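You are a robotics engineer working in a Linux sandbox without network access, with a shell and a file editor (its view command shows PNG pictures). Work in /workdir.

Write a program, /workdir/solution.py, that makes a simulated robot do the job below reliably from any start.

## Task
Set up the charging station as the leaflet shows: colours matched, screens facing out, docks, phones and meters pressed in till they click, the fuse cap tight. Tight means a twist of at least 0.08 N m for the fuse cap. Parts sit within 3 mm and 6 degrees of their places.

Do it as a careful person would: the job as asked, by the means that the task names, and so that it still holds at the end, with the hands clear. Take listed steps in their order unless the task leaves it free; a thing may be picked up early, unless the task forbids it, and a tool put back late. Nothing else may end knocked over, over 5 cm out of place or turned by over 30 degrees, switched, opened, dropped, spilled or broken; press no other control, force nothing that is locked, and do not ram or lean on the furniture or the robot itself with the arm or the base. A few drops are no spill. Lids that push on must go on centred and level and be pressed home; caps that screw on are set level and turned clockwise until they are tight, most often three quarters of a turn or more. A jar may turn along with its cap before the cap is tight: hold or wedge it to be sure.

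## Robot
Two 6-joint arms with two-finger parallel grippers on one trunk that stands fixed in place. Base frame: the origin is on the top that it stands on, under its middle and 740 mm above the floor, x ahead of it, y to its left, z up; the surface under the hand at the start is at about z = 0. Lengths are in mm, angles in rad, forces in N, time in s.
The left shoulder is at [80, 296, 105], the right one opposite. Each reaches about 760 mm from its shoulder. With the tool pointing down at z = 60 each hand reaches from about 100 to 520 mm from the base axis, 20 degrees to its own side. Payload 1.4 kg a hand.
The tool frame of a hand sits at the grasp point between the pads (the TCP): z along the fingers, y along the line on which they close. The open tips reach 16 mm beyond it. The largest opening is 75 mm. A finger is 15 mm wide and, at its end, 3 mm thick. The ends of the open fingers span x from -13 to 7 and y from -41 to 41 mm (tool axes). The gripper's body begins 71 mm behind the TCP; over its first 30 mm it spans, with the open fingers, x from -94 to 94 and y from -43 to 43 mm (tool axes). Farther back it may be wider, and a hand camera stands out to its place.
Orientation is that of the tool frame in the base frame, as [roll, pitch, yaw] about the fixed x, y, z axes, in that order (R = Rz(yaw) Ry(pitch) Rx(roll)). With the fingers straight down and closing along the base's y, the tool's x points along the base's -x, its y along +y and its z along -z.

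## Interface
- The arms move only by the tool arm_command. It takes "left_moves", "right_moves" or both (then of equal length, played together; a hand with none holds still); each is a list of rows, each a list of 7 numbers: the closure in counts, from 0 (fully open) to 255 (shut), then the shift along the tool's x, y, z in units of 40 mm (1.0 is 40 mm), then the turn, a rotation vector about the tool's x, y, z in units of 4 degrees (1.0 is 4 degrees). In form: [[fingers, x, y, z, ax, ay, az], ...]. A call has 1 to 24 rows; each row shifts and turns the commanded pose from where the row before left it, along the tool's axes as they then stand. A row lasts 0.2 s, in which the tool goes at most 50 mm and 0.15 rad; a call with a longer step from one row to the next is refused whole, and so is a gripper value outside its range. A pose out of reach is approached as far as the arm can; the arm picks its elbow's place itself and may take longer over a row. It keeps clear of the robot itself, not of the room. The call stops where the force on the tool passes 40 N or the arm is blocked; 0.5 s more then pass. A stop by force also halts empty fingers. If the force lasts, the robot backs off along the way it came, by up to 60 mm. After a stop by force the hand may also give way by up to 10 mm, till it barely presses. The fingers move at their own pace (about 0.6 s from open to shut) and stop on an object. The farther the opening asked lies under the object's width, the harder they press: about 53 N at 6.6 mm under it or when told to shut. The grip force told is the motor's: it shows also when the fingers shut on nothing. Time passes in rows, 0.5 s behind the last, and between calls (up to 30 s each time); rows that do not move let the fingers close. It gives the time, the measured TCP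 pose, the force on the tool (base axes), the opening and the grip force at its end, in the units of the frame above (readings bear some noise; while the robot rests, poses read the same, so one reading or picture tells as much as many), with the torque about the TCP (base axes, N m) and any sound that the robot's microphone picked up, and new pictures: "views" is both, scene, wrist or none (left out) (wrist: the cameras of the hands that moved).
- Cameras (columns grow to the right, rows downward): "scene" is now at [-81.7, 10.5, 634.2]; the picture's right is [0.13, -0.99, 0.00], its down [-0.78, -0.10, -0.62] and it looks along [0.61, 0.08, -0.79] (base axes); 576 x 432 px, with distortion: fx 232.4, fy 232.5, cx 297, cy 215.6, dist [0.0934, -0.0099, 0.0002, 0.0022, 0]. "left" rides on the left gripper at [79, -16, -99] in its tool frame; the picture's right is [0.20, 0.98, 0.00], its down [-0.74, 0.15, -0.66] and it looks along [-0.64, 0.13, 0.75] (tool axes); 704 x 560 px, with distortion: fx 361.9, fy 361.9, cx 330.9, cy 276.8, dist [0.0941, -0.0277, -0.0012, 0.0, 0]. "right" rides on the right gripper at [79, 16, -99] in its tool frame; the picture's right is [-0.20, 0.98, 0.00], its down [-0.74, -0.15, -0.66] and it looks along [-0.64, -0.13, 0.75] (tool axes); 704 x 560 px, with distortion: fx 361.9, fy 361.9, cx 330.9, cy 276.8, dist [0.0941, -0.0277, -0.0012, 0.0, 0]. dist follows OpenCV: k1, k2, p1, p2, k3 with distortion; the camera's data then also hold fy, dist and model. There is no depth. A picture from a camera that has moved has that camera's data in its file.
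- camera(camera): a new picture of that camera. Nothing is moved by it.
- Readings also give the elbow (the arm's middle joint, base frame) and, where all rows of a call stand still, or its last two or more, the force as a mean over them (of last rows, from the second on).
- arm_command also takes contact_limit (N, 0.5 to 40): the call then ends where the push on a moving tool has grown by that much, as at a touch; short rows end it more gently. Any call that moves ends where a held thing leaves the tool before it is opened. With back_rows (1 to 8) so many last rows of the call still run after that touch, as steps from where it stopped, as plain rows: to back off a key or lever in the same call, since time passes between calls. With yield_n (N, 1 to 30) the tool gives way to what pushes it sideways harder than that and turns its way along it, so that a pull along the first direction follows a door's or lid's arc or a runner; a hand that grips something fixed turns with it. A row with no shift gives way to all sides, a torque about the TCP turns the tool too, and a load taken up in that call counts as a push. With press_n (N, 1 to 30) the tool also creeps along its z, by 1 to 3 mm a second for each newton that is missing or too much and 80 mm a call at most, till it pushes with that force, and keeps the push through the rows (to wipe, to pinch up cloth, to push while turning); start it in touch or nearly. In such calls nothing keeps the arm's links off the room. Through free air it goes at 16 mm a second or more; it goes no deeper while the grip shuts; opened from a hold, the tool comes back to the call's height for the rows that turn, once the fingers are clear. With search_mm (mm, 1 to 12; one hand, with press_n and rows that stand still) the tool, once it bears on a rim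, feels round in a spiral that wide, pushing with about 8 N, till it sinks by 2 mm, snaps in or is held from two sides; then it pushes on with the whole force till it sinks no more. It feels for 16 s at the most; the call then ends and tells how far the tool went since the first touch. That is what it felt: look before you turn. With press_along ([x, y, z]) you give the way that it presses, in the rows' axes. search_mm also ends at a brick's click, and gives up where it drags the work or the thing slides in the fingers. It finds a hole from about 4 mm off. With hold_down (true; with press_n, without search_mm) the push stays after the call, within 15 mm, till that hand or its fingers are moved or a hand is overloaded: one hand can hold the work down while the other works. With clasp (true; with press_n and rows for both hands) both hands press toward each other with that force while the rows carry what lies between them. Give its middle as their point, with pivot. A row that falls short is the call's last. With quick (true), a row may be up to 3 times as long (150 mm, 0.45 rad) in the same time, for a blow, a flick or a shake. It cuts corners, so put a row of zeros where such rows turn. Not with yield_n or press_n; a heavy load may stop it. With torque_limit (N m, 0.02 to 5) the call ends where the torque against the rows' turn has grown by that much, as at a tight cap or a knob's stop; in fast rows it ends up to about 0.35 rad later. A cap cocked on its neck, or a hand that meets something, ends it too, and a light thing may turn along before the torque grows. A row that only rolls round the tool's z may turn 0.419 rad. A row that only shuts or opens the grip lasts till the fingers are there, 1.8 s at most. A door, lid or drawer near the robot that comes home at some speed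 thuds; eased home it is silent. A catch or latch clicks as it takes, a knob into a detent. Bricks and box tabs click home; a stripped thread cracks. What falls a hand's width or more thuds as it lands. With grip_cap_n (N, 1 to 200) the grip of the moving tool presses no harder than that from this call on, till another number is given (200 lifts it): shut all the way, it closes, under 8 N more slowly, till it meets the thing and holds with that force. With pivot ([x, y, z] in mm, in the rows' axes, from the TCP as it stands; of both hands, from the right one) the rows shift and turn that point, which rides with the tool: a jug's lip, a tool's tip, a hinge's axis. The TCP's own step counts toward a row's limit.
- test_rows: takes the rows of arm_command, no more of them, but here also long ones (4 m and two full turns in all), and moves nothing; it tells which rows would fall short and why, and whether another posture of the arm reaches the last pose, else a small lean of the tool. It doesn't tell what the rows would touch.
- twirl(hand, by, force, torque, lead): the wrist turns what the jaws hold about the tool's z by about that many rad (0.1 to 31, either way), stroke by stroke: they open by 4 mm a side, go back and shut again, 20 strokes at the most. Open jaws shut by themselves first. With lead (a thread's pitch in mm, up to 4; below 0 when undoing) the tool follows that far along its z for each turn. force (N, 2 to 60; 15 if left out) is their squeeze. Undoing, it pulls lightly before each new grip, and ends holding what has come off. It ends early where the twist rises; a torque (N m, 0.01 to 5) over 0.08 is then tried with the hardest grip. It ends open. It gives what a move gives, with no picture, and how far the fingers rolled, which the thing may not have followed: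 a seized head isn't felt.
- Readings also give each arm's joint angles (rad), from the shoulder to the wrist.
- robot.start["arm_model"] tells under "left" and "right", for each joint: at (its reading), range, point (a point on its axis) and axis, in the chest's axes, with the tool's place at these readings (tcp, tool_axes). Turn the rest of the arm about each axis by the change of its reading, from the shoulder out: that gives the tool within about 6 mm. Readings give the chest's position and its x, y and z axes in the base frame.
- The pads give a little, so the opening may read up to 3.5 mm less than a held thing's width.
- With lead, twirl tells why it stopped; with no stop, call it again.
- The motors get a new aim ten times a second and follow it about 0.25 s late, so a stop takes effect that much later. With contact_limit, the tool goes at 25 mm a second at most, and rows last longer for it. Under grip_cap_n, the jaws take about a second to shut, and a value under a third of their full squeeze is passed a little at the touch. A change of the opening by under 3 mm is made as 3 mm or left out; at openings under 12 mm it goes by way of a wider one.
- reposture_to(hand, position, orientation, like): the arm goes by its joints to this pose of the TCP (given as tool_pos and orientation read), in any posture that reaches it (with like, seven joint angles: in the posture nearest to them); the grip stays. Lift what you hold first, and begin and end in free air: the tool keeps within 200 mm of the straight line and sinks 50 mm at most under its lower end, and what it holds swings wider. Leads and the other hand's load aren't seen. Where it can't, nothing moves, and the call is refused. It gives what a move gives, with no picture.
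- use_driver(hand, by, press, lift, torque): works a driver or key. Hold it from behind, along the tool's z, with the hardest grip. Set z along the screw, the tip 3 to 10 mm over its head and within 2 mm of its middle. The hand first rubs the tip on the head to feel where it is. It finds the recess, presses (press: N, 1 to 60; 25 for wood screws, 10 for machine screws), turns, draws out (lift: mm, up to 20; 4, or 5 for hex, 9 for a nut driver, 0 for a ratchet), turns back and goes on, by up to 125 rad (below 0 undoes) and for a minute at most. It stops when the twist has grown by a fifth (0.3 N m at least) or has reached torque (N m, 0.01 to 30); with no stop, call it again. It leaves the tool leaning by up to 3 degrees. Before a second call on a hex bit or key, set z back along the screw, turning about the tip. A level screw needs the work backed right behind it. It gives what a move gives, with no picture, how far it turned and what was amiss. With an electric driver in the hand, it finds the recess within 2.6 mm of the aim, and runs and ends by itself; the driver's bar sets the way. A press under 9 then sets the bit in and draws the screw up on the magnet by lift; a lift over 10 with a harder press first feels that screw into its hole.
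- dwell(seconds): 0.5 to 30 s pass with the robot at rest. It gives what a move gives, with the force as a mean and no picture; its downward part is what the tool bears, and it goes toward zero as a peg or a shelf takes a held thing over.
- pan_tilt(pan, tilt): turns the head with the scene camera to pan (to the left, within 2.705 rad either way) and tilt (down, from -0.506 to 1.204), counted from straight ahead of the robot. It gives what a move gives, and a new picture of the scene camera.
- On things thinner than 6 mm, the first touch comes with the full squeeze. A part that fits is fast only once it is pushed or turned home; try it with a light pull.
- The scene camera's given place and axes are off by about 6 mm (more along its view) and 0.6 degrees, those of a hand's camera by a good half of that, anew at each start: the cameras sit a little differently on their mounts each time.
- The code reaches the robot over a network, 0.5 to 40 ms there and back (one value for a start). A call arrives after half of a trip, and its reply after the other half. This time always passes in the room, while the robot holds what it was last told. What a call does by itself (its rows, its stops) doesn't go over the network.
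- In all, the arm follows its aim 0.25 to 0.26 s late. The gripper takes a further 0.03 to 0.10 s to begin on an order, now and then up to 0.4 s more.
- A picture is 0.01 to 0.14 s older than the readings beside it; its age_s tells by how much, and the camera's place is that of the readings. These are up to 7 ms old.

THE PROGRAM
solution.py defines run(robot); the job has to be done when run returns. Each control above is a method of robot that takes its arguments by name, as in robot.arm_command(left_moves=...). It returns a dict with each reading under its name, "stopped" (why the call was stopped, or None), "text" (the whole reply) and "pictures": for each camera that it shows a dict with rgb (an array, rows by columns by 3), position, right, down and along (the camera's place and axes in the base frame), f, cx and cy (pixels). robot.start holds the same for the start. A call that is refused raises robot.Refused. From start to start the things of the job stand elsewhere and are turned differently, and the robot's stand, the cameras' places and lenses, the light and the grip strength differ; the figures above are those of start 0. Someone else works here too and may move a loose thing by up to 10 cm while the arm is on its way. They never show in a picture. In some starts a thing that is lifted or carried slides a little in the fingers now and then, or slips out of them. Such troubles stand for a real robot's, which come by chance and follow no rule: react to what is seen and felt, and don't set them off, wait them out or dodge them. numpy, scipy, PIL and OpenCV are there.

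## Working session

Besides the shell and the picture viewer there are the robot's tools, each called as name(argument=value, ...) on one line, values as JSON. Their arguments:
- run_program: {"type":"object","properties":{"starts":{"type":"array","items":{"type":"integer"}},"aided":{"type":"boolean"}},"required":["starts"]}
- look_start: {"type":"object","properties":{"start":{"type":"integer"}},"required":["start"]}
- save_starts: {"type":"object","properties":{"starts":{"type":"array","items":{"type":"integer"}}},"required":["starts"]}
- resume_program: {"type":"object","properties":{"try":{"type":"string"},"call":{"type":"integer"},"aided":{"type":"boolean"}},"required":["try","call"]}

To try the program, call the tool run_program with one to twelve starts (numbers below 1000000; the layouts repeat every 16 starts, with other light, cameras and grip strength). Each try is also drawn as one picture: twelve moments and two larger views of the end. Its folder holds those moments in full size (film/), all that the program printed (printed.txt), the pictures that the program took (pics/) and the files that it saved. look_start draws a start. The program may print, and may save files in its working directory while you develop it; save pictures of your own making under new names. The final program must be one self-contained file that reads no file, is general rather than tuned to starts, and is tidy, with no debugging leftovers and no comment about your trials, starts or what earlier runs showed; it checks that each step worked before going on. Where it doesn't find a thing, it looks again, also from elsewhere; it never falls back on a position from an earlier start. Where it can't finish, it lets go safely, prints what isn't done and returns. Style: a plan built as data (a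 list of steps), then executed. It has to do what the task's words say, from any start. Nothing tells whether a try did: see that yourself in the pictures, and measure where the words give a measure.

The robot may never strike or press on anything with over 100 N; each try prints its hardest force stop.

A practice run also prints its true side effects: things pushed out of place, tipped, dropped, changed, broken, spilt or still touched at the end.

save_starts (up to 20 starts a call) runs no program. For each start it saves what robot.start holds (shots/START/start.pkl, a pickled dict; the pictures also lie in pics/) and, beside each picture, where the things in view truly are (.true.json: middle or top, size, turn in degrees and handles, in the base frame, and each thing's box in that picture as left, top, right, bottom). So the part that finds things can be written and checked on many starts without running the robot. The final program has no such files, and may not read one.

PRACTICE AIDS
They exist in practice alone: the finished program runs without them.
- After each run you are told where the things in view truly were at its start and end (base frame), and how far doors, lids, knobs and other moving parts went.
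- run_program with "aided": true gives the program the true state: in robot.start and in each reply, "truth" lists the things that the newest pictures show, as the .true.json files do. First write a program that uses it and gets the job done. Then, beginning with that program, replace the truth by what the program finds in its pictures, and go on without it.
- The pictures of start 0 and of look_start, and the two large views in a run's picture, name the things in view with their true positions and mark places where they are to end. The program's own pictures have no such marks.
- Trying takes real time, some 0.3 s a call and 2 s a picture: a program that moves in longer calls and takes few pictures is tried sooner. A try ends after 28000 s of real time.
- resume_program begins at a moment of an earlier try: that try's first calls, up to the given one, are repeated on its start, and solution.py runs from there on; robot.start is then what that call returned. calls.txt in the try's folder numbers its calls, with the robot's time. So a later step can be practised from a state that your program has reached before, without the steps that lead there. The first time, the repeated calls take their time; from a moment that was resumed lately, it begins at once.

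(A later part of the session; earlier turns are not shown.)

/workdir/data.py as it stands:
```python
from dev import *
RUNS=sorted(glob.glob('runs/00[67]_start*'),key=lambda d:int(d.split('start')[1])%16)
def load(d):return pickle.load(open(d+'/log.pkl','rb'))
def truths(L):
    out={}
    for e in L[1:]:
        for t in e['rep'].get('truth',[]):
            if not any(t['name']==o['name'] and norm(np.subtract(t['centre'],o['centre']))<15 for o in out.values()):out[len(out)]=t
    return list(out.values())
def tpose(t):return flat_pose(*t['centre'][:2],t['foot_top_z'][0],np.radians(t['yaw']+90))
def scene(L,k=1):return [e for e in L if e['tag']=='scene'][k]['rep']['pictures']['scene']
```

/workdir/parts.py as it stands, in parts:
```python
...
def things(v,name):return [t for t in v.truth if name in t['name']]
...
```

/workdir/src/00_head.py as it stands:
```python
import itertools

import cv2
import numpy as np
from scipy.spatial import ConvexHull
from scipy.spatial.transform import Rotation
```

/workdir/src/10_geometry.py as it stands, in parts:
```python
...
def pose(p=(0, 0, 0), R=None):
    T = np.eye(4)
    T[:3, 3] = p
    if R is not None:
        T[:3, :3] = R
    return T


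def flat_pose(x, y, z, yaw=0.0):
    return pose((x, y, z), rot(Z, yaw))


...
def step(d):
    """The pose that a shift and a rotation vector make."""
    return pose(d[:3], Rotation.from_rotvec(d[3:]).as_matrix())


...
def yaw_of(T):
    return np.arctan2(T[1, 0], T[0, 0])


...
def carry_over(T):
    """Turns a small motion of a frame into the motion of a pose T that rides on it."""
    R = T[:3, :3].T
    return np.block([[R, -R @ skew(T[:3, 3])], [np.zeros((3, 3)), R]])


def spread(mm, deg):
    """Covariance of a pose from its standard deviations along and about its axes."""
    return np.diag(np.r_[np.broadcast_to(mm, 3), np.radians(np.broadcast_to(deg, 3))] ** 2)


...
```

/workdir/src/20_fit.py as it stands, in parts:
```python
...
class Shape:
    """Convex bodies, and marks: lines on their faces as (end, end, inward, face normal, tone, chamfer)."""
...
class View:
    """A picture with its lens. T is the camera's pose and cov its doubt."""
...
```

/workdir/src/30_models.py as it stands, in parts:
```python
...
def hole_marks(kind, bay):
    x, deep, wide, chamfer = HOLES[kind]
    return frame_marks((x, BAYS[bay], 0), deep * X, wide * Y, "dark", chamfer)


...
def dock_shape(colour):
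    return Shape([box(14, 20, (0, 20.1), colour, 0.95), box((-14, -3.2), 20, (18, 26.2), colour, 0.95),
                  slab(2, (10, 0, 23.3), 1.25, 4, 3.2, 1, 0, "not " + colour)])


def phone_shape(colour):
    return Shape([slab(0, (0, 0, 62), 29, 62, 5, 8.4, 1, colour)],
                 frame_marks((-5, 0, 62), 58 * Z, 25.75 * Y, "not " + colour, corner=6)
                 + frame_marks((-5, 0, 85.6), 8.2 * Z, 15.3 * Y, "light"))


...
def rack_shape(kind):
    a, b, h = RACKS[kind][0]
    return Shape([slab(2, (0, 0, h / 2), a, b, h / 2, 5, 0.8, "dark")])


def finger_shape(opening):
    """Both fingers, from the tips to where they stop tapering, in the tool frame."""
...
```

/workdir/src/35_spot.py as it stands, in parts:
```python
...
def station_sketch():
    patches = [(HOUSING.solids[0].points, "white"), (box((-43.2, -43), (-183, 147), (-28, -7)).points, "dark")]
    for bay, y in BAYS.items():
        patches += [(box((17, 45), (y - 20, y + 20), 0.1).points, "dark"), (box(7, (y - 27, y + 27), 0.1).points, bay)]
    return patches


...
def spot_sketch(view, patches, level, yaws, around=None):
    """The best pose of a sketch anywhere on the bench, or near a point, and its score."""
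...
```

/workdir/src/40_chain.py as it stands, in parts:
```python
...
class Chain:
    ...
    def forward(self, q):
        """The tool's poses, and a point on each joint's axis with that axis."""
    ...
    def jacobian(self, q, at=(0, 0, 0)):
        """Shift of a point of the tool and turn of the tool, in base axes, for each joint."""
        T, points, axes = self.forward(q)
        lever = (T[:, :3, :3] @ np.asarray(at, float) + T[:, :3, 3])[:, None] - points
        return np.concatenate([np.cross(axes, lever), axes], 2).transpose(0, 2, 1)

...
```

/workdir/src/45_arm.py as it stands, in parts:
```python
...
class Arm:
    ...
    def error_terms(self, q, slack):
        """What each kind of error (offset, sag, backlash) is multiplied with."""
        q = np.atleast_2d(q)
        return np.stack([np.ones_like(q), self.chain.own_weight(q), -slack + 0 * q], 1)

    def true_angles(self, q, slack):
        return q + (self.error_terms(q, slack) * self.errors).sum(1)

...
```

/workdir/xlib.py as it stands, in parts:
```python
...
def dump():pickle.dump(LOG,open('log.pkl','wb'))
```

```bash
cd /workdir && cat > src/50_survey.py <<'E'

# ---------------------------------------------------------------- calibration

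ERROR_DOUBT = np.array([[50, 40, 40, 50, 50, 60], [0.1, 1.5, 2.5, 6, 6, 3], [1.5, 1, 1, 1.5, 1.5, 1.5]]) / 1000
HEAD_DOUBT = spread((5, 5, 9), 0.6)
ARM_NOISE, HEAD_NOISE, FIT_NOISE = spread(0.7, 0.17), spread(1.5, 0.1), spread(0.2, 0.2)


class Survey:
    """Works out the errors of the arms and the head camera, and the places of things, from all sightings."""

    def __init__(self, arms):
        self.arms, self.head = arms, np.zeros(6)
        self.usual = [arm.errors.copy() for arm in arms]
        self.marks, self.anchors, self.sightings = [], [], []
        self.first_mark = 18 * len(arms) + 6
        self.solve()

    def add_mark(self, T, cov):
        """A new landmark, believed to be at T. Gives its number."""
        self.marks.append(T)
        self.anchors.append((T, np.linalg.inv(cov)))
        self.cov = block_diag(self.cov, cov)
        return len(self.marks) - 1

    def locate(self, view):
        """Sets the view's pose, and how it moves with each of the errors."""
        view.slopes = np.zeros((6, self.first_mark))
        if view.arm is None:
            view.T, view.noise = view.read @ step(self.head), HEAD_NOISE
            view.slopes[:, -6:] = np.eye(6)
            return
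        arm, first = view.arm, 18 * self.arms.index(view.arm)
        true = view.q + (view.terms * arm.errors).sum(0)
        view.T, view.noise = arm.chain.forward(true)[0][0] @ arm.mount, ARM_NOISE
        J = block_diag(view.T[:3, :3].T, view.T[:3, :3].T) @ arm.chain.jacobian(true, arm.mount[:3, 3])[0]
        view.slopes[:, first:first + 18] = np.tile(J, 3) * view.terms.ravel()

    def slopes(self, view, mark, offset):
        """Which unknowns the pose of a thing in a view depends on, how, and the noise that the camera adds."""
        A = carry_over(inv(view.T) @ self.marks[mark] @ offset)
        columns = np.r_[:self.first_mark, self.first_mark + 6 * mark + np.arange(6)]
        return columns, np.c_[-A @ view.slopes, carry_over(offset)], A @ view.noise @ A.T

    def doubt(self, view, mark, offset):
        columns, H, noise = self.slopes(view, mark, offset)
        return H @ self.cov[np.ix_(columns, columns)] @ H.T + noise

    def add(self, view, mark, offset, play, fit):
        """Notes that a thing, at offset from a landmark give or take play, was seen."""
        weight = np.linalg.solve(np.eye(6) + fit.info @ (self.slopes(view, mark, offset)[2] + FIT_NOISE + play), fit.info)
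        self.sightings.append((view, mark, offset, inv(view.T) @ fit.T, (weight + weight.T) / 2))

    def solve(self, rounds=2):
        views = list({id(s[0]): s[0] for s in self.sightings}.values())
        for _ in range(rounds):
            N = block_diag(*[np.diag(ERROR_DOUBT.ravel() ** -2)] * len(self.arms), np.linalg.inv(HEAD_DOUBT),
                           *[weight for _, weight in self.anchors])
            pull = N @ np.concatenate([*[(usual - arm.errors).ravel() for arm, usual in zip(self.arms, self.usual)], -self.head,
                                       *[gap(T, anchor) for T, (anchor, _) in zip(self.marks, self.anchors)]])
            for k, (view, mark, offset, seen, weight) in enumerate(self.sightings):
                columns, H, _ = self.slopes(view, mark, offset)
                miss = gap(self.marks[mark] @ offset, view.T @ seen)
                if k < self.settled:
                    weight = weight / max(1, miss @ weight @ miss / 25)
                N[np.ix_(columns, columns)] += H.T @ weight @ H
                pull[columns] += H.T @ weight @ miss
            self.settled, self.cov = len(self.sightings), np.linalg.inv(N)
            change = self.cov @ pull
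            for k, arm in enumerate(self.arms):
                arm.errors = arm.errors + change[18 * k:18 * k + 18].reshape(3, 6)
            self.head = self.head + change[self.first_mark - 6:self.first_mark]
            self.marks = [T @ step(d) for T, d in zip(self.marks, change[self.first_mark:].reshape(-1, 6))]
            for view in views:
                self.locate(view)
E
sed -i 's/^from scipy.spatial import ConvexHull/from scipy.linalg import block_diag\nfrom scipy.spatial import ConvexHull/' src/00_head.py
cat > cal2.py <<'E'
from data import *
LAY=pickle.load(open('layouts.pkl','rb'))
STA=LABELS+HOUSING+FUSE_HOLDER+Shape([],[m for b in BAYS for k in HOLES for m in hole_marks(k,b)])
def doit(d,use_truth,verbose=False):
    L=load(d)
    class R:start=L[0]['rep']
    arms=[Arm(R,s) for s in('left','right')];A={a.side:a for a in arms};sv=Survey(arms);lay=LAY[d];tr=truths(L)
    flat=lambda xy,yaw,z=.3,t=.15:spread((xy,xy,z),(t,t,yaw))
    S=flat_pose(*lay['S'][:2,3],STATION_TOP,0);things=[('S',STA,sv.add_mark(S,flat(30,3)),[])]
    sd=.6 if use_truth else 25
    for k in RACKS:
        inside={'phone':phone_shape('red'),'rest':REST,'meter':METER}[k]
        things.append((k,rack_shape(k),sv.add_mark(lay[k],flat(sd*2,3,.7,.4)),[(inside,lay[k]@pose(f),3) for f in RACKS[k][1][:4]]))
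    for t in tr:
        if 'dock' in t['name'] and t['tilt']==0:c=t['name'].split()[0];things.append((c,dock_shape(c),sv.add_mark(tpose(t),flat(sd,1 if use_truth else 10,.3,.3)),[]))
    out=[];views=[]
    for e in L[1:]:
        if e['tag']=='scene' and not views:continue
        if e['tag'] in('park','look'):
            a=A[e['side']];v=View(e['rep']['pictures'][a.side],a.gains);v.arm=a;v.q=e['q'];v.terms=a.error_terms(e['q'],e['slack'])[0];views.append(v);v.tag=e['tag']
            v.T=a.nominal_mount;v.blinds=[(PALM,np.eye(4),0)];B=carry_over(inv(v.T));f=Fit(v,finger_shape(75),np.eye(4),B@spread((2,2,4),.3)@B.T)
            if f.support>getattr(a,'ms',0):a.ms=f.support;a.mount=inv(f.T)@a.nominal_mount
    v=View(scene(L));v.arm=None;v.tag='scene';views=[v]+[v for v in views if v.tag=='look']+[v for v in views if v.tag=='park']
    for v in views:
        for name,sh,m,extra in things:
            sv.locate(v)
            if v.arm:T=v.T@inv(v.arm.mount);v.blinds=[(finger_shape(75)+PALM,T,2)]
            others=[o for n2,s2,m2,ex in things for o in [(Shape(s2.solids),sv.marks[m2],3)][:m2!=m]+ex]
            cov=sv.doubt(v,m,np.eye(4));T=sv.marks[m]
            if name=='S' and np.sqrt(cov[0,0]+cov[1,1])>10 and v.arm:
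                s,T2=spot_sketch(v,station_sketch(),STATION_TOP,(-8,0,8),T[:3,3]);T=T2;cov=cov*.5
                f=Fit(v,LABELS,T,cov,others);T=f.T;cov=cov*.2
            f=Fit(v,sh,T,cov*2,others)
            ok=f.support>.7 and f.count>(150 if name=='S' else 50 if v.arm else 20) and (f.seen>.5 or name=='S')
            if name=='S':out.append('%.2f'%f.support);miss=gap(sv.marks[m],f.T)
            if ok:sv.add(v,m,np.eye(4),np.zeros((6,6)),f);sv.solve()
            elif name=='S' and v.arm and not any(s[0].arm is v.arm for s in sv.sightings):break
    sv.solve(3);r=np.array([gap(s[0].T,sv.marks[s[1]]@inv(s[3])) for s in sv.sightings if s[1]==0 and s[0].arm and s[0].tag=='look'])
    E=[sv.marks[m][:2,3]-sv.anchors[m][0][:2,3] for n,_,m,_ in things[4:]]
    print(d[14:],' '.join(out),'n',len(sv.sightings),'S',sv.marks[0][:3,3].round(1),'%.2f'%np.degrees(yaw_of(sv.marks[0])),'rms',r[:,:3].std().round(2),(1000*r[:,3:].std()).round(1),'dock err',np.mean(E,0).round(1),np.std(E,0).round(1))
    return sv,arms,views
if __name__=='__main__':
    res=[]
    for d in RUNS:
        sv,arms,_=doit(d,True);LAY[d]['S']=sv.marks[0]
        for a in arms:
            q=a.chain.home;T0=a.chain.forward(q)[0][0];T1=a.chain.forward(a.true_angles(q,0.))[0][0]
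            res.append(np.r_[a.errors.ravel()*1000,T1[:3,3]-T0[:3,3]])
    res=np.array(res);pickle.dump(res,open('cal2.pkl','wb'));pickle.dump(LAY,open('layouts.pkl','wb'))
    print(res[:10,[0,1,2,3,4,5,18,19,20]].round());print('mean',res.mean(0).round(1));print('sd',res.std(0).round(1))
E
time python cal2.py
```

```text
0 0.87 0.99 0.97 0.96 0.97 0.98 0.95 0.98 0.00 0.99 0.00 0.72 n 26 S [409.   42.2  36.6] 0.18 rms 1.17 3.2 dock err [ 0.2 -0.1] [0.5 0.4]
1 0.86 0.96 0.93 0.94 0.96 0.95 0.94 1.00 0.00 0.97 0.69 0.00 n 22 S [408.9  -7.9  36.6] 0.40 rms 1.12 2.9 dock err [-0.   0.1] [0.1 0.3]
2 0.88 0.99 0.99 0.88 0.92 0.96 1.00 0.99 0.98 0.97 0.00 0.00 n 22 S [357.9  92.4  36.5] 0.30 rms 0.93 2.8 dock err [ 0.1 -0.1] [0.2 0.1]
3 0.88 0.91 0.92 0.82 0.93 0.98 0.99 0.98 1.00 1.00 0.89 0.00 n 18 S [408.2  92.3  36.6] 0.29 rms 0.87 2.6 dock err [-0.1  0.2] [0.1 0.2]
4 0.85 0.76 0.91 0.77 0.50 0.93 0.89 0.95 0.91 0.92 0.00 0.00 n 24 S [413.2 142.1  36.4] -0.26 rms 3.87 8.2 dock err [ 0.3 -0. ] [0.5 0.2]
5 0.88 0.90 0.94 0.74 0.98 0.95 0.95 0.93 0.36 0.97 0.00 0.00 n 19 S [409.1  43.7  36.5] 0.06 rms 0.94 2.4 dock err [0.  0.1] [0.1 0.1]
6 0.89 0.98 0.98 0.98 0.97 0.98 0.99 0.99 1.00 1.00 0.90 0.00 n 23 S [408.5  93.4  36.5] 0.50 rms 0.83 3.1 dock err [-0.  0.] [0.  0.1]Traceback (most recent call last):
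  File "/workdir/cal2.py", line 45, in <module>
    sv,arms,_=doit(d,True);LAY[d]['S']=sv.marks[0]
              ~~~~^^^^^^^^
  File "/workdir/cal2.py", line 32, in doit
    f=Fit(v,LABELS,T,cov,others);T=f.T;cov=cov*.2
  File "/workdir/src/20_fit.py", line 208, in __init__
    self.search(cov)
    ~~~~~~~~~~~^^^^^
  File "/workdir/src/20_fit.py", line 215, in search
    edges = Edges(self.view, self.shape, self.T, self.others, 4.0)
  File "/workdir/src/20_fit.py", line 136, in __init__
    to_camera = inv(view.T) @ T
                ~~~~~~~~~~~~^~~
ValueError: matmul: Input operand 1 does not have enough dimensions (has 0, gufunc core with signature (n?,k),(k,m?)->(n?,m?) requires 1)

real	0m57.353s
user	1m7.768s
sys	0m2.326s
```

```bash
cd /workdir && ls && wc -l src/* && cat src/00_head.py src/10_geometry.py src/20_fit.py
```

```text
__pycache__
ba0.pkl
ba0.py
ba1.pkl
ba1.py
ba2.pkl
ba2.py
cal1.py
cal2.py
data.py
dev.py
fing.py
kin.py
layouts.pkl
mont.py
parts.py
pics
runs
shots
solution.py
src
start0
t.py
v
vis.py
xlib.py
    8 src/00_head.py
  146 src/10_geometry.py
  257 src/20_fit.py
   64 src/30_models.py
   95 src/35_spot.py
   87 src/40_chain.py
  139 src/45_arm.py
   75 src/50_survey.py
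  871 total
import itertools

import cv2
import numpy as np
from scipy.linalg import block_diag
from scipy.spatial import ConvexHull
from scipy.spatial.transform import Rotation

# ---------------------------------------------------------------- geometry

X, Y, Z = np.eye(3)
DOWN = np.diag([-1.0, 1.0, -1.0])


def rot(axis, angle):
    """Rotation matrix (or a stack of them) about a unit axis."""
    return Rotation.from_rotvec(np.multiply.outer(angle, np.asarray(axis, float))).as_matrix()


def pose(p=(0, 0, 0), R=None):
    T = np.eye(4)
    T[:3, 3] = p
    if R is not None:
        T[:3, :3] = R
    return T


def flat_pose(x, y, z, yaw=0.0):
    return pose((x, y, z), rot(Z, yaw))


def inv(T):
    return pose(-T[:3, :3].T @ T[:3, 3], T[:3, :3].T)


def apply(T, P):
    return np.asarray(P, float) @ T[:3, :3].T + T[:3, 3]


def shifted(T, by):
    return pose(T[:3, 3] + by, T[:3, :3])


def step(d):
    """The pose that a shift and a rotation vector make."""
    return pose(d[:3], Rotation.from_rotvec(d[3:]).as_matrix())


def gap(A, B):
    """Shift and rotation vector from pose A to pose B, in A's axes."""
    D = inv(A) @ B
    return np.r_[D[:3, 3], Rotation.from_matrix(D[:3, :3]).as_rotvec()]


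def between(A, B, share):
    return A @ step(gap(A, B) * share)


def yaw_of(T):
    return np.arctan2(T[1, 0], T[0, 0])


def lean_of(T):
    return np.arccos(np.clip(T[2, 2], -1, 1))


def wrap(a):
    return (a + np.pi) % (2 * np.pi) - np.pi


def norm(v):
    return np.linalg.norm(v, axis=-1)


def unit(v):
    v = np.asarray(v, float)
    return v / (norm(v)[..., None] + 1e-12)


def skew(v):
    return np.cross(np.eye(3), v)


def carry_over(T):
    """Turns a small motion of a frame into the motion of a pose T that rides on it."""
    R = T[:3, :3].T
    return np.block([[R, -R @ skew(T[:3, 3])], [np.zeros((3, 3)), R]])


def spread(mm, deg):
    """Covariance of a pose from its standard deviations along and about its axes."""
    return np.diag(np.r_[np.broadcast_to(mm, 3), np.radians(np.broadcast_to(deg, 3))] ** 2)


class Solid:
    """A convex body: the hull of some points. Its tone tells how its outline shows in a picture."""

    def __init__(self, points, tone=None):
        hull = ConvexHull(np.asarray(points, float))
        self.points, self.tone = hull.points[hull.vertices], tone
        _, first, face = np.unique(hull.equations.round(4) + 0.0, axis=0, return_index=True, return_inverse=True)
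        self.planes, face = hull.equations[first], face.ravel()
        ends, sides = [], []
        for i, (corners, others) in enumerate(zip(hull.simplices, hull.neighbors)):
            for k, j in enumerate(others):
                if j > i and face[i] != face[j]:
                    ends.append(hull.points[np.delete(corners, k)])
                    sides.append((face[i], face[j]))
        self.ends, self.sides = np.array(ends), np.array(sides)
        self.middle = (self.points.min(0) + self.points.max(0)) / 2
        self.radius = norm(self.points - self.middle).max()

    def hides(self, eye, P, grow=0.0):
        """Which of the points P lie behind or in this body, seen from eye."""
        n, d = self.planes[:, :3], self.planes[:, 3] - grow
        start, rate = n @ eye + d, (P - eye) @ n.T
        t = -start / np.where(abs(rate) < 1e-9, 1e-9, rate)
        enter = np.where(rate < -1e-9, t, 0).max(1)
        leave = np.where(rate >= -1e-9, t, 1).min(1)
        return enter < np.minimum(leave, 1)

    def distance(self, P):
        return (P @ self.planes[:, :3].T + self.planes[:, 3]).max(-1)


def box(x, y, z, tone=None, bevel=0.0):
    """A block between the given bounds; a number stands for plus and minus that much."""
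    bounds = [(-b, b) if np.isscalar(b) else b for b in (x, y, z)]
    corners = np.array(list(itertools.product(*bounds)), float)
    if bevel:
        inward = np.sign(corners.mean(0) - corners) * bevel
        corners = np.concatenate([corners + inward * (1 - axis) for axis in np.eye(3)])
    return Solid(corners, tone)


def rounded(a, b, r, n=3):
    """Outline of a rectangle with half sides a and b and round corners."""
    turns = [(k + i / n) * np.pi / 2 for k in range(4) for i in range(n + 1)]
    signs = np.repeat([(1, 1), (-1, 1), (-1, -1), (1, -1)], n + 1, axis=0)
    return signs * (a - r, b - r) + r * np.c_[np.cos(turns), np.sin(turns)]


def slab(axis, middle, a, b, half, r, bevel=0.0, tone=None):
    """A plate across the given axis, with round corners and bevelled rims."""
    layers = [(bevel, half), (0, half - bevel)]
    P = [np.insert(rounded(a - cut, b - cut, r - cut), axis, sign * h, axis=1)
         for cut, h in layers for sign in (-1, 1)]
    return Solid(np.concatenate(P) + middle, tone)


def drum(radius, z, tone=None, at=(0, 0), sides=20):
    a = np.arange(sides) * 2 * np.pi / sides
    ring = at + radius * 1.005 * np.c_[np.cos(a), np.sin(a)]
    return Solid([(x, y, h) for x, y in ring for h in z], tone)
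# ---------------------------------------------------------------- fitting shapes to pictures

# A tone is a mix of red, green and blue that rises from outside an edge to inside it.
# The fourth number is 1 where it may as well fall.
TONES = {
    "red": (0.8, -0.5, -0.3, 0), "yellow": (0.4, 0.4, -0.8, 0),
    "green": (-0.3, 0.8, -0.5, 0), "blue": (-0.1, -0.7, 0.8, 0),
    "dark": (-0.33, -0.34, -0.33, 0), "light": (0.5, 0.3, 0.2, 0), "any": (0.6, 0.25, 0.15, 1),
}
COLOURS = ("red", "yellow", "green", "blue")
TONES.update({"not " + colour: tuple(-v for v in TONES[colour]) for colour in COLOURS})


class Shape:
    """Convex bodies, and marks: lines on their faces as (end, end, inward, face normal, tone, chamfer)."""

    def __init__(self, solids, marks=()):
        self.solids, self.marks = list(solids), list(marks)

    def __add__(self, other):
        return Shape(self.solids + other.solids, self.marks + other.marks)

    def moved(self, by):
        return Shape([Solid(solid.points + by, solid.tone) for solid in self.solids],
                     [(a + by, b + by, *rest) for a, b, *rest in self.marks])

    def lines(self, eye):
        """The marks that face the eye and the outlines of the bodies."""
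        found = []
        for a, b, inward, normal, tone, chamfer in self.marks:
            sight = unit(eye - (a + b) / 2)
            if sight @ normal > 0.12:
                sunk = chamfer * ((normal - inward) if sight @ (normal + inward) < 0 else 0)
                found.append((a + sunk, b + sunk, inward, tone, -1))
        for i, solid in enumerate(self.solids):
            if solid.tone:
                facing = solid.planes[:, :3] @ eye + solid.planes[:, 3] > 0
                for a, b in solid.ends[facing[solid.sides[:, 0]] != facing[solid.sides[:, 1]]]:
                    found.append((a, b, solid.middle - a, solid.tone, i))
        return found


def frame_marks(middle, u, v, tone, chamfer=0.0, corner=0.0):
    """The four sides of a rectangle with half sides u and v on a face with normal u x v."""
    middle, u, v = (np.array(w, float) for w in (middle, u, v))
    normal = unit(np.cross(u, v))
    middle = middle - chamfer * normal
    return [(middle + s * p - q, middle + s * p + q, -s * unit(p), normal, tone, chamfer)
            for p, q in ((u, v - corner * unit(v)), (v, u - corner * unit(u))) for s in (-1, 1)]


class View:
    """A picture with its lens. T is the camera's pose and cov its doubt."""

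    def __init__(self, picture, gains=None):
        self.focus = np.array([picture["f"], picture.get("fy", picture["f"])], float)
        self.centre = np.array([picture["cx"], picture["cy"]], float)
        self.dist = np.array(picture.get("dist", np.zeros(5)), float)
        axes = np.array([picture["right"], picture["down"], picture["along"]], float).T
        self.T = self.read = pose(picture["position"], Rotation.from_matrix(axes).as_matrix())
        self.cov = np.zeros((6, 6))
        self.blinds = []
        rgb = np.asarray(picture["rgb"], np.float32)[..., :3]
        self.size = np.array(rgb.shape[1::-1])
        self.gains = self.balance(rgb) if gains is None else gains
        rgb = cv2.GaussianBlur(rgb, (0, 0), 0.6) * self.gains.astype(np.float32)
        self.image = rgb / np.float32(np.percentile(rgb[::6, ::6].mean(2), 85))

    @staticmethod
    def balance(rgb):
        """Gains that make the commonest bright colour grey, leaving out the bluish half of the picture."""
        px = cv2.blur(rgb, (5, 5))[::6, ::6].reshape(-1, 3) + 1
        px = np.log(px[px.mean(1) > np.percentile(px.mean(1), 45)])
        tint = px - px.mean(1, keepdims=True)
        warmth = tint[:, 0] - tint[:, 2]
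        cast = np.median(tint[warmth >= np.median(warmth)], 0)
        for width in (0.15, 0.1, 0.06):
            weight = np.exp(-(norm(tint - cast) / width) ** 2) + 1e-9
            cast = weight @ tint / weight.sum()
        return np.exp(-cast)

    def lens(self, Q):
        """Pixels of points given in the camera's frame."""
        depth = np.maximum(Q[..., 2], 1e-3)
        x, y = np.clip(Q[..., 0] / depth, -1.5, 1.5), np.clip(Q[..., 1] / depth, -1.5, 1.5)
        k1, k2, p1, p2, k3 = self.dist
        r2 = x * x + y * y
        far = np.minimum(r2, 2.6)
        g = 1 + far * (k1 + far * (k2 + far * k3))
        bent = np.stack([x * g + 2 * p1 * x * y + p2 * (r2 + 2 * x * x),
                         y * g + p1 * (r2 + 2 * y * y) + 2 * p2 * x * y], -1)
        return bent * self.focus + self.centre

    def project(self, P):
        return self.lens(apply(inv(self.T), P))

    def rays(self, uv):
        uv = np.atleast_2d(np.asarray(uv, float))
        Q = np.c_[(uv - self.centre) / self.focus, np.ones(len(uv))]
        for _ in range(10):
            Q[:, :2] += 0.85 * (uv - self.lens(Q)) / self.focus
        return Q @ self.T[:3, :3].T

    def on_level(self, uv, z):
        ray = self.rays(uv)
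        return self.T[:3, 3] + ray * ((z - self.T[2, 3]) / np.minimum(ray[:, 2], -1e-3))[:, None]

    def holds(self, uv, rim=3):
        return ((uv > rim) & (uv < self.size - 1 - rim)).all(-1)

    def sample(self, uv, image=None):
        uv = np.asarray(uv, np.float32)
        image = self.image if image is None else image
        return cv2.remap(image, uv[..., 0], uv[..., 1], cv2.INTER_LINEAR, borderMode=cv2.BORDER_REPLICATE)

    def hidden(self, P, others=()):
        """Which points the hand's own body or other things, as (shape, pose, margin), hide."""
        eye, out = self.T[:3, 3], np.zeros(len(P), bool)
        sight = unit(P - eye)
        for shape, T, grow in [*self.blinds, *others]:
            back = inv(T)
            local_eye, local = apply(back, eye), apply(back, P)
            for solid in shape.solids:
                offset = apply(T, solid.middle) - eye
                near = ~out & (norm(np.cross(sight, offset)) < solid.radius + 2 * grow)
                if near.any():
                    out[near] = solid.hides(local_eye, local[near], grow)
        return out


class Edges:
    """Points on the lines of a shape that a view should show, and how they move with the shape's pose."""

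    def __init__(self, view, shape, T, others, spacing):
        self.view, self.count = view, 0
        to_camera = inv(view.T) @ T
        eye = inv(to_camera)[:3, 3]
        lines = shape.lines(eye)
        if not lines:
            return
        a, b, inward = (np.array([line[k] for line in lines]) for k in range(3))
        pixel = norm((a + b) / 2 - eye) / view.focus[0]
        length = norm(np.cross(b - a, unit(a - eye))) / pixel
        is_mark = np.array([line[4] < 0 for line in lines])
        counts = np.clip(np.round(length / spacing), length > 1.2, 60).astype(int)
        line = np.repeat(np.arange(len(lines)), counts)
        share = np.concatenate([(np.arange(n) + 0.5) / max(n, 1) for n in counts])
        trim = np.where(is_mark, np.minimum(1.5 / (length + 1e-6), 0.3), 0)[line]
        P = a[line] + (b - a)[line] * (trim + share * (1 - 2 * trim))[:, None]
        out = unit(np.cross((b - a)[line], P - eye))
        out *= -np.sign((out * inward[line]).sum(1))[:, None] * pixel[line, None]
        Q = apply(to_camera, P)
        keep = (Q[:, 2] > 20) & view.holds(view.lens(Q))
        self.total = len(P)
        owner = np.array([item[4] for item in lines])[line]
        tone = np.array([item[3] for item in lines])[line]
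        for i, solid in enumerate(shape.solids):
            keep &= (owner == i) | ~solid.hides(eye, P + unit(eye - P) * np.where(owner < 0, 2.5, 0.3)[:, None])
            if solid.tone:
                keep &= (owner == i) | (owner < 0) | (tone != solid.tone) | ~solid.hides(eye, eye + 3 * (P + 1.5 * out - eye))
        keep[keep] = ~view.hidden(apply(T, P[keep]), others)
        self.count = int(keep.sum())
        if not self.count:
            return
        P, Q, out, self.line, self.tone = P[keep], Q[keep], out[keep], line[keep], tone[keep]
        self.P, self.uv = P, view.lens(Q)
        R = to_camera[:3, :3]
        along = unit(view.lens(Q + 0.1 * unit(b - a)[self.line] @ R.T) - self.uv)
        self.normal = along[:, ::-1] * (1, -1)
        self.normal *= np.sign(((view.lens(Q + out @ R.T) - self.uv) * self.normal).sum(1))[:, None]
        slope = np.stack([((view.lens(Q + 0.01 * R[:, k]) - self.uv) * self.normal).sum(1) for k in range(3)], 1) * 100
        self.J = np.c_[slope, np.cross(P, slope)]
        self.weight = 1 / np.sqrt(np.bincount(self.line)[self.line] * 0.25 + 1)

    def strength(self, reach):
        """How much of the expected edge there is at each whole pixel from -reach to reach outward."""
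        s = np.arange(-reach - 1, reach + 2)[None, :, None]
        line = self.uv[:, None] + s * self.normal[:, None]
        along = (self.normal[:, ::-1] * (1, -1))[:, None]
        colours = sum(self.view.sample(line + k * along) for k in (-1, 0, 1)) / 3
        mix = np.array([TONES[t] for t in self.tone])
        level = np.einsum("nsc,nc->ns", colours, mix[:, :3])
        drop = (level[:, :-2] - level[:, 2:]) / np.sqrt(np.maximum(colours[:, 1:-1].mean(2), 0.03) + 0.1)
        drop = np.where(mix[:, 3:] > 0, abs(drop), drop)
        return np.maximum(drop, 0) * self.view.holds(line[:, 1:-1], 0)

    def nearest(self, reach):
        """Offset and trust of the best edge within reach of each point."""
        S = self.strength(reach + 1)
        s = np.arange(-reach, reach + 1)
        peak = (S[:, 1:-1] >= S[:, :-2]) & (S[:, 1:-1] >= S[:, 2:])
        k = (S[:, 1:-1] * peak / (1 + (s / (0.6 * reach)) ** 2)).argmax(1)
        i = np.arange(len(S))
        before, top, after = S[i, k], S[i, k + 1], S[i, k + 2]
        offset = s[k] + np.clip(0.5 * (before - after) / np.minimum(before - 2 * top + after, -1e-6), -0.6, 0.6)
        return offset, peak[i, k] * top ** 2 / (top ** 2 + 0.05 ** 2)


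class Fit:
    """The pose of a shape that suits a view best. support is the share of its edges that were found."""

    def __init__(self, view, shape, T, cov, others=(), search=True):
        self.view, self.shape, self.others = view, shape, others
        self.guess, self.prior = T, np.linalg.inv(cov + 1e-10 * np.eye(6))
        self.T, self.cov, self.info = T, cov, np.zeros((6, 6))
        self.count, self.support, self.seen = 0, 0.0, 0.0
        if search:
            self.search(cov)
            self.search(cov * 0.15)
        for reach, width in ((4, 1.5), (2, 0.7), (2, 0.45)):
            self.refine(reach, width)

    def search(self, cov):
        """Tries many poses within the doubt and closes in on those that lie on the most edges."""
        edges = Edges(self.view, self.shape, self.T, self.others, 4.0)
        if edges.count < 6:
            return
        root = np.linalg.cholesky(cov + 1e-10 * np.eye(6))
        J = (edges.J @ root).astype(np.float32)
        sway = np.percentile(norm(J), 90)
        reach = int(np.clip(3 * sway + 2, 4, 70))
        S = edges.strength(reach)
        S = (S ** 2 / (S ** 2 + 0.08 ** 2) * edges.weight[:, None] ** 0.5).astype(np.float32)
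        start = np.linalg.solve(root, gap(self.guess, self.T))
        rows = (np.arange(edges.count) * (2 * reach + 1))[None]
        chance = np.random.default_rng(0)
        tries = chance.standard_normal((1500, 6)) * chance.uniform(0.3, 1.4, (1500, 1))
        tries[0] = 0
        prior = root.T @ self.prior @ root
        for blur in np.geomspace(max(sway / 3, 0.8), 0.6, 5):
            soft = np.maximum(cv2.GaussianBlur(S, (2 * int(2.5 * blur) + 1, 1), blur) * (1 + blur / 2) ** 0.7, 0.7 * S)
            soft[:, [0, -1]] = 0
            at = np.clip(np.rint(tries.astype(np.float32) @ J.T) + reach, 0, 2 * reach).astype(int)
            far = ((tries + start) @ prior * (tries + start)).sum(1)
            score = soft.ravel()[rows + at].mean(1) - 0.002 * far
            best = tries[np.argsort(-score)[:20]]
            shape = np.linalg.cholesky(np.linalg.inv(J.T @ J / (edges.count * (0.5 * blur) ** 2) + 4 * np.eye(6)))
            tries = np.r_[best, best[chance.integers(0, 20, 500)] + chance.standard_normal((500, 6)) @ shape.T]
        self.T = self.T @ step(root @ best[0])

    def refine(self, reach, width):
        edges = self.edges = Edges(self.view, self.shape, self.T, self.others, 2.5)
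        self.count = edges.count
        if edges.count < 6:
            self.support = 0.0
            return
        offset, trust = edges.nearest(reach)
        drift, d = gap(self.guess, self.T), np.zeros(6)
        for _ in range(5):
            miss = offset - edges.J @ d
            w = trust * edges.weight ** 2 / (1 + (miss / width) ** 2) ** 2 / 0.3 ** 2
            self.info = edges.J.T @ (w[:, None] * edges.J)
            self.cov = np.linalg.inv(self.info + self.prior)
            d = self.cov @ (edges.J.T @ (w * offset) - self.prior @ drift)
        self.T = self.T @ step(d)
        self.found = (abs(offset - edges.J @ d) < 1.0) & (trust > 0.3)
        self.support, self.seen = self.found.mean(), edges.count / edges.total
```

```bash
cd /workdir && cat src/30_models.py src/35_spot.py
```

```text
# ---------------------------------------------------------------- what the things look like

# A part's frame has its origin in the middle of its foot; set in place, x points away from the robot.
# The station's frame lies on its top, in the middle of the row of coloured labels.
MAT, STATION_TOP = 2.0, 36.4
BAYS = dict(zip(COLOURS, (117.0, 39.0, -39.0, -117.0)))
HOLDER = (31.0, -181.0)
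HOLES = {"rest": (50.62, 2.25, 25.32, 0.95), "dock": (31.0, 14.22, 20.17, 0.95), "meter": (-25.0, 2.37, 6.13, 1.3)}


def hole_marks(kind, bay):
    x, deep, wide, chamfer = HOLES[kind]
    return frame_marks((x, BAYS[bay], 0), deep * X, wide * Y, "dark", chamfer)


LABELS = Shape([], [m for bay, y in BAYS.items() for m in frame_marks((0, y, 0), 7 * X, 27 * Y, bay)])
HOUSING = Shape([slab(2, (19.2, -18.1, -17.2), 62.3, 180, 17.2, 6.2, 0.4, "any")],
                frame_marks((-43.07, -18.1, -17.4), 10.8 * Z, 165 * Y, "dark"))
FUSE_HOLDER = Shape([drum(9.85, (0, 4), "dark", HOLDER), drum(5.85, (4, 9.5), "dark", HOLDER)])


def dock_shape(colour):
    return Shape([box(14, 20, (0, 20.1), colour, 0.95), box((-14, -3.2), 20, (18, 26.2), colour, 0.95),
                  slab(2, (10, 0, 23.3), 1.25, 4, 3.2, 1, 0, "not " + colour)])


def phone_shape(colour):
    return Shape([slab(0, (0, 0, 62), 29, 62, 5, 8.4, 1, colour)],
                 frame_marks((-5, 0, 62), 58 * Z, 25.75 * Y, "not " + colour, corner=6)
                 + frame_marks((-5, 0, 85.6), 8.2 * Z, 15.3 * Y, "light"))


REST = Shape([slab(0, (0, 0, 42.5), 25, 42.5, 2, 6.5, 0.5, "any")])
METER = Shape([slab(0, (0, 0, 37), 12, 25, 6, 2.1, 1.3, "any"), box(2.25, 6, (0, 13))],
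              frame_marks((-6, 0, 36.7), 19 * Z, 9.65 * Y, "dark")
              + frame_marks((-6, 0, 43.7), 9.2 * Z, 8.3 * Y, "light")
              + frame_marks((0, 0, 62), 2.36 * X, 6.19 * Y, "dark"))
FUSE = Shape([drum(3.1, (0, 32), "any", sides=12)])
CAP = Shape([Solid(np.r_[drum(10.95, (0, 18.7)).points, drum(9.6, (0, 20)).points], "dark")])

# Each rack: its half length, half width and height, and the feet of the things in it.
RACKS = {
    "phone": ((101, 40, 30), [(52 * k - 78, 0, 6) for k in range(4)]),
    "rest": ((84.3, 34.5, 26), [(44 * k - 66, 0, 6) for k in range(4)]),
    "meter": ((22, 113, 20), [(0, 96 - 48 * k, 8) for k in range(4)] + [(0, -96, 6)]),
}


def rack_shape(kind):
    a, b, h = RACKS[kind][0]
    return Shape([slab(2, (0, 0, h / 2), a, b, h / 2, 5, 0.8, "dark")])


def finger_shape(opening):
    """Both fingers, from the tips to where they stop tapering, in the tool frame."""
    tip = [(6.2, 0, 13.6), (6.2, 2.7, 13.6), (-5.45, 0, 13.9), (-5.45, 2.7, 13.9)]
    knee = [(x, y, -10.2) for x in (5.35, -24.55) for y in (0, 7.4)]
    root = [(x, y, -48) for x in (5.8, -49) for y in (0, 22.4)]
    return Shape([Solid([(x, side * (y + opening / 2), z) for x, y, z in part], "dark")
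                  for side in (-1, 1) for part in (tip + knee, knee + root)])


PALM = Shape([box((-94, 8), 90, (-105, -44))])

# ---------------------------------------------------------------- spotting things in a wide view

BENCH = np.array([[40, -520], [680, 720]])


def colour_maps(view):
    """For each kind of surface, how much each pixel looks like it."""
    if not hasattr(view, "maps"):
        r, g, b = np.log(view.image + 0.03).transpose(2, 0, 1)
        u, v, bright = r - g, b - g, view.image.max(2)
        ramp = lambda x, low, high: np.clip((x - low) / (high - low), 0, 1).astype(np.float32)
        maps = {"red": ramp(u - 0.7 * abs(v), 0.15, 0.45), "yellow": ramp(-v - 2.5 * abs(u - 0.17), 0.15, 0.5),
                "green": ramp(np.minimum(-0.62 * u, -v), 0.07, 0.22), "blue": ramp(np.minimum(v, 0.25 - u), 0.21, 0.38)}
        maps["colour"] = np.max(list(maps.values()), 0)
        maps["dark"] = ramp(-bright, -0.48, -0.3) * (1 - maps["colour"])
        maps["white"] = ramp(bright, 0.4, 0.62) * ramp(-np.hypot(u, v), -0.25, -0.12)
        maps["ground"] = (1 - maps["dark"]) * (1 - maps["colour"])
        view.maps = maps
    return view.maps


def station_sketch():
    patches = [(HOUSING.solids[0].points, "white"), (box((-43.2, -43), (-183, 147), (-28, -7)).points, "dark")]
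    for bay, y in BAYS.items():
        patches += [(box((17, 45), (y - 20, y + 20), 0.1).points, "dark"), (box(7, (y - 27, y + 27), 0.1).points, bay)]
    return patches


def rack_sketch(kind):
    """Coloured patches, the farthest first, that look like a full rack from the robot's side."""
    (a, b, h), feet = RACKS[kind]
    contents = {"phone": [(box(5, 29, (24, 124)), "colour"), (box((-5.2, -5), 24, (24, 117)), None)],
                "rest": [(box(2, 25, (20, 85)), "white")],
                "meter": [(box(6, 12, (12, 62)), "white"), (box((-6.2, -6), 9, (18, 55)), None)]}[kind]
    patches = [(box(a + 14, b + 14, (0, h)).points, "ground"), (box(a + 4, b + 4, (0, h + 3)).points, None),
               (box(a, b, (0, h)).points, "dark")]
    return patches + [(solid.points + foot, look) for foot in feet[3::-1] for solid, look in contents]


def match_sketch(view, patches, T, reach):
    """Slides a sketch drawn at T over the picture. Gives the best score and the pose that goes with it."""
    outlines = [view.project(apply(T, points)) for points, _ in patches]
    low = np.floor(np.concatenate(outlines).min(0)).astype(int)
    size = np.ceil(np.concatenate(outlines).max(0)).astype(int) - low + 1
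    if size.max() > 1.2 * view.size.max():
        return 0.0, T
    looks = sorted({look for _, look in patches if look})
    canvas = np.zeros(size[::-1], np.uint8)
    for outline, (_, look) in zip(outlines, patches):
        hull = cv2.convexHull(np.rint((outline - low) * 8).astype(np.int32))
        cv2.fillConvexPoly(canvas, hull, looks.index(look) + 1 if look else 0, shift=3)
    window = np.float32([[1, 0, reach - low[0]], [0, 1, reach - low[1]]])
    score = np.zeros((2 * reach + 1, 2 * reach + 1))
    for k, look in enumerate(looks):
        mask = (canvas == k + 1).astype(np.float32)
        area = cv2.warpAffine(colour_maps(view)[look], window, tuple(size + 2 * reach), flags=cv2.INTER_NEAREST)
        score += np.log(0.05 + cv2.matchTemplate(area, mask, cv2.TM_CCORR).clip(0) / max(mask.sum(), 1)) / len(looks)
    _, best, _, at = cv2.minMaxLoc(score)
    return np.exp(best), pose(view.on_level(view.project(T[:3, 3]) + at - reach, T[2, 3])[0], T[:3, :3])


def spot_sketch(view, patches, level, yaws, around=None):
    """The best pose of a sketch anywhere on the bench, or near a point, and its score."""
    cell = int(view.focus[0] / 6)
    uv = np.mgrid[cell // 2:view.size[0]:cell, cell // 2:view.size[1]:cell].reshape(2, -1).T
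    spots = view.on_level(uv, level)
    spots = spots[((spots[:, :2] > BENCH[0] + (60, 0)) & (spots[:, :2] < BENCH[1])).all(1)]
    if around is not None:
        spots = spots[norm(spots[:, :2] - around[:2]) < 220]
    tries = [match_sketch(view, patches, flat_pose(*spot, yaw), cell // 2 + 3) for spot in spots for yaw in np.radians(yaws)]
    for turn in (0.12, 0.05):
        tries = [match_sketch(view, patches, T @ pose(R=rot(Z, k * turn)), 5)
                 for _, T in sorted(tries, key=lambda t: -t[0])[:5] for k in (-1, 0, 1)]
    return max(tries, key=lambda t: t[0], default=(0.0, None))


def spot_blobs(view, look, size, level, known):
    """Places of patches of one look that suit a thing of this size, with scores. known: (points, margin) to leave out."""
    mask = (colour_maps(view)[look] > 0.5).astype(np.uint8)
    for points, margin in known:
        inside = apply(inv(view.T), points)[:, 2] > 10
        if inside.sum() > 2:
            hull = cv2.convexHull(np.rint(view.project(points[inside])).astype(np.int32))
            cv2.fillConvexPoly(mask, hull, 0)
            cv2.polylines(mask, [hull], True, 0, max(1, int(2 * margin * view.focus[0] / norm(points.mean(0) - view.T[:3, 3]))))
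    _, _, stats, middles = cv2.connectedComponentsWithStats(cv2.morphologyEx(mask, cv2.MORPH_OPEN, np.ones((2, 2))))
    found = []
    for (_, _, wide, high, area), uv in zip(stats[1:], middles[1:]):
        spot = view.on_level(uv, level)[0]
        depth = apply(inv(view.T), spot)[2]
        share = area * (depth / view.focus[0] / size) ** 2 * depth / norm(spot - view.T[:3, 3])
        if (spot[:2] > BENCH[0]).all() and (spot[:2] < BENCH[1]).all() and 0.04 < share < 2.5:
            found.append((np.exp(-abs(np.log(share))) * min(1, area / max(wide, high) ** 2 / 0.5), spot))
    return sorted(found, key=lambda f: -f[0])
```

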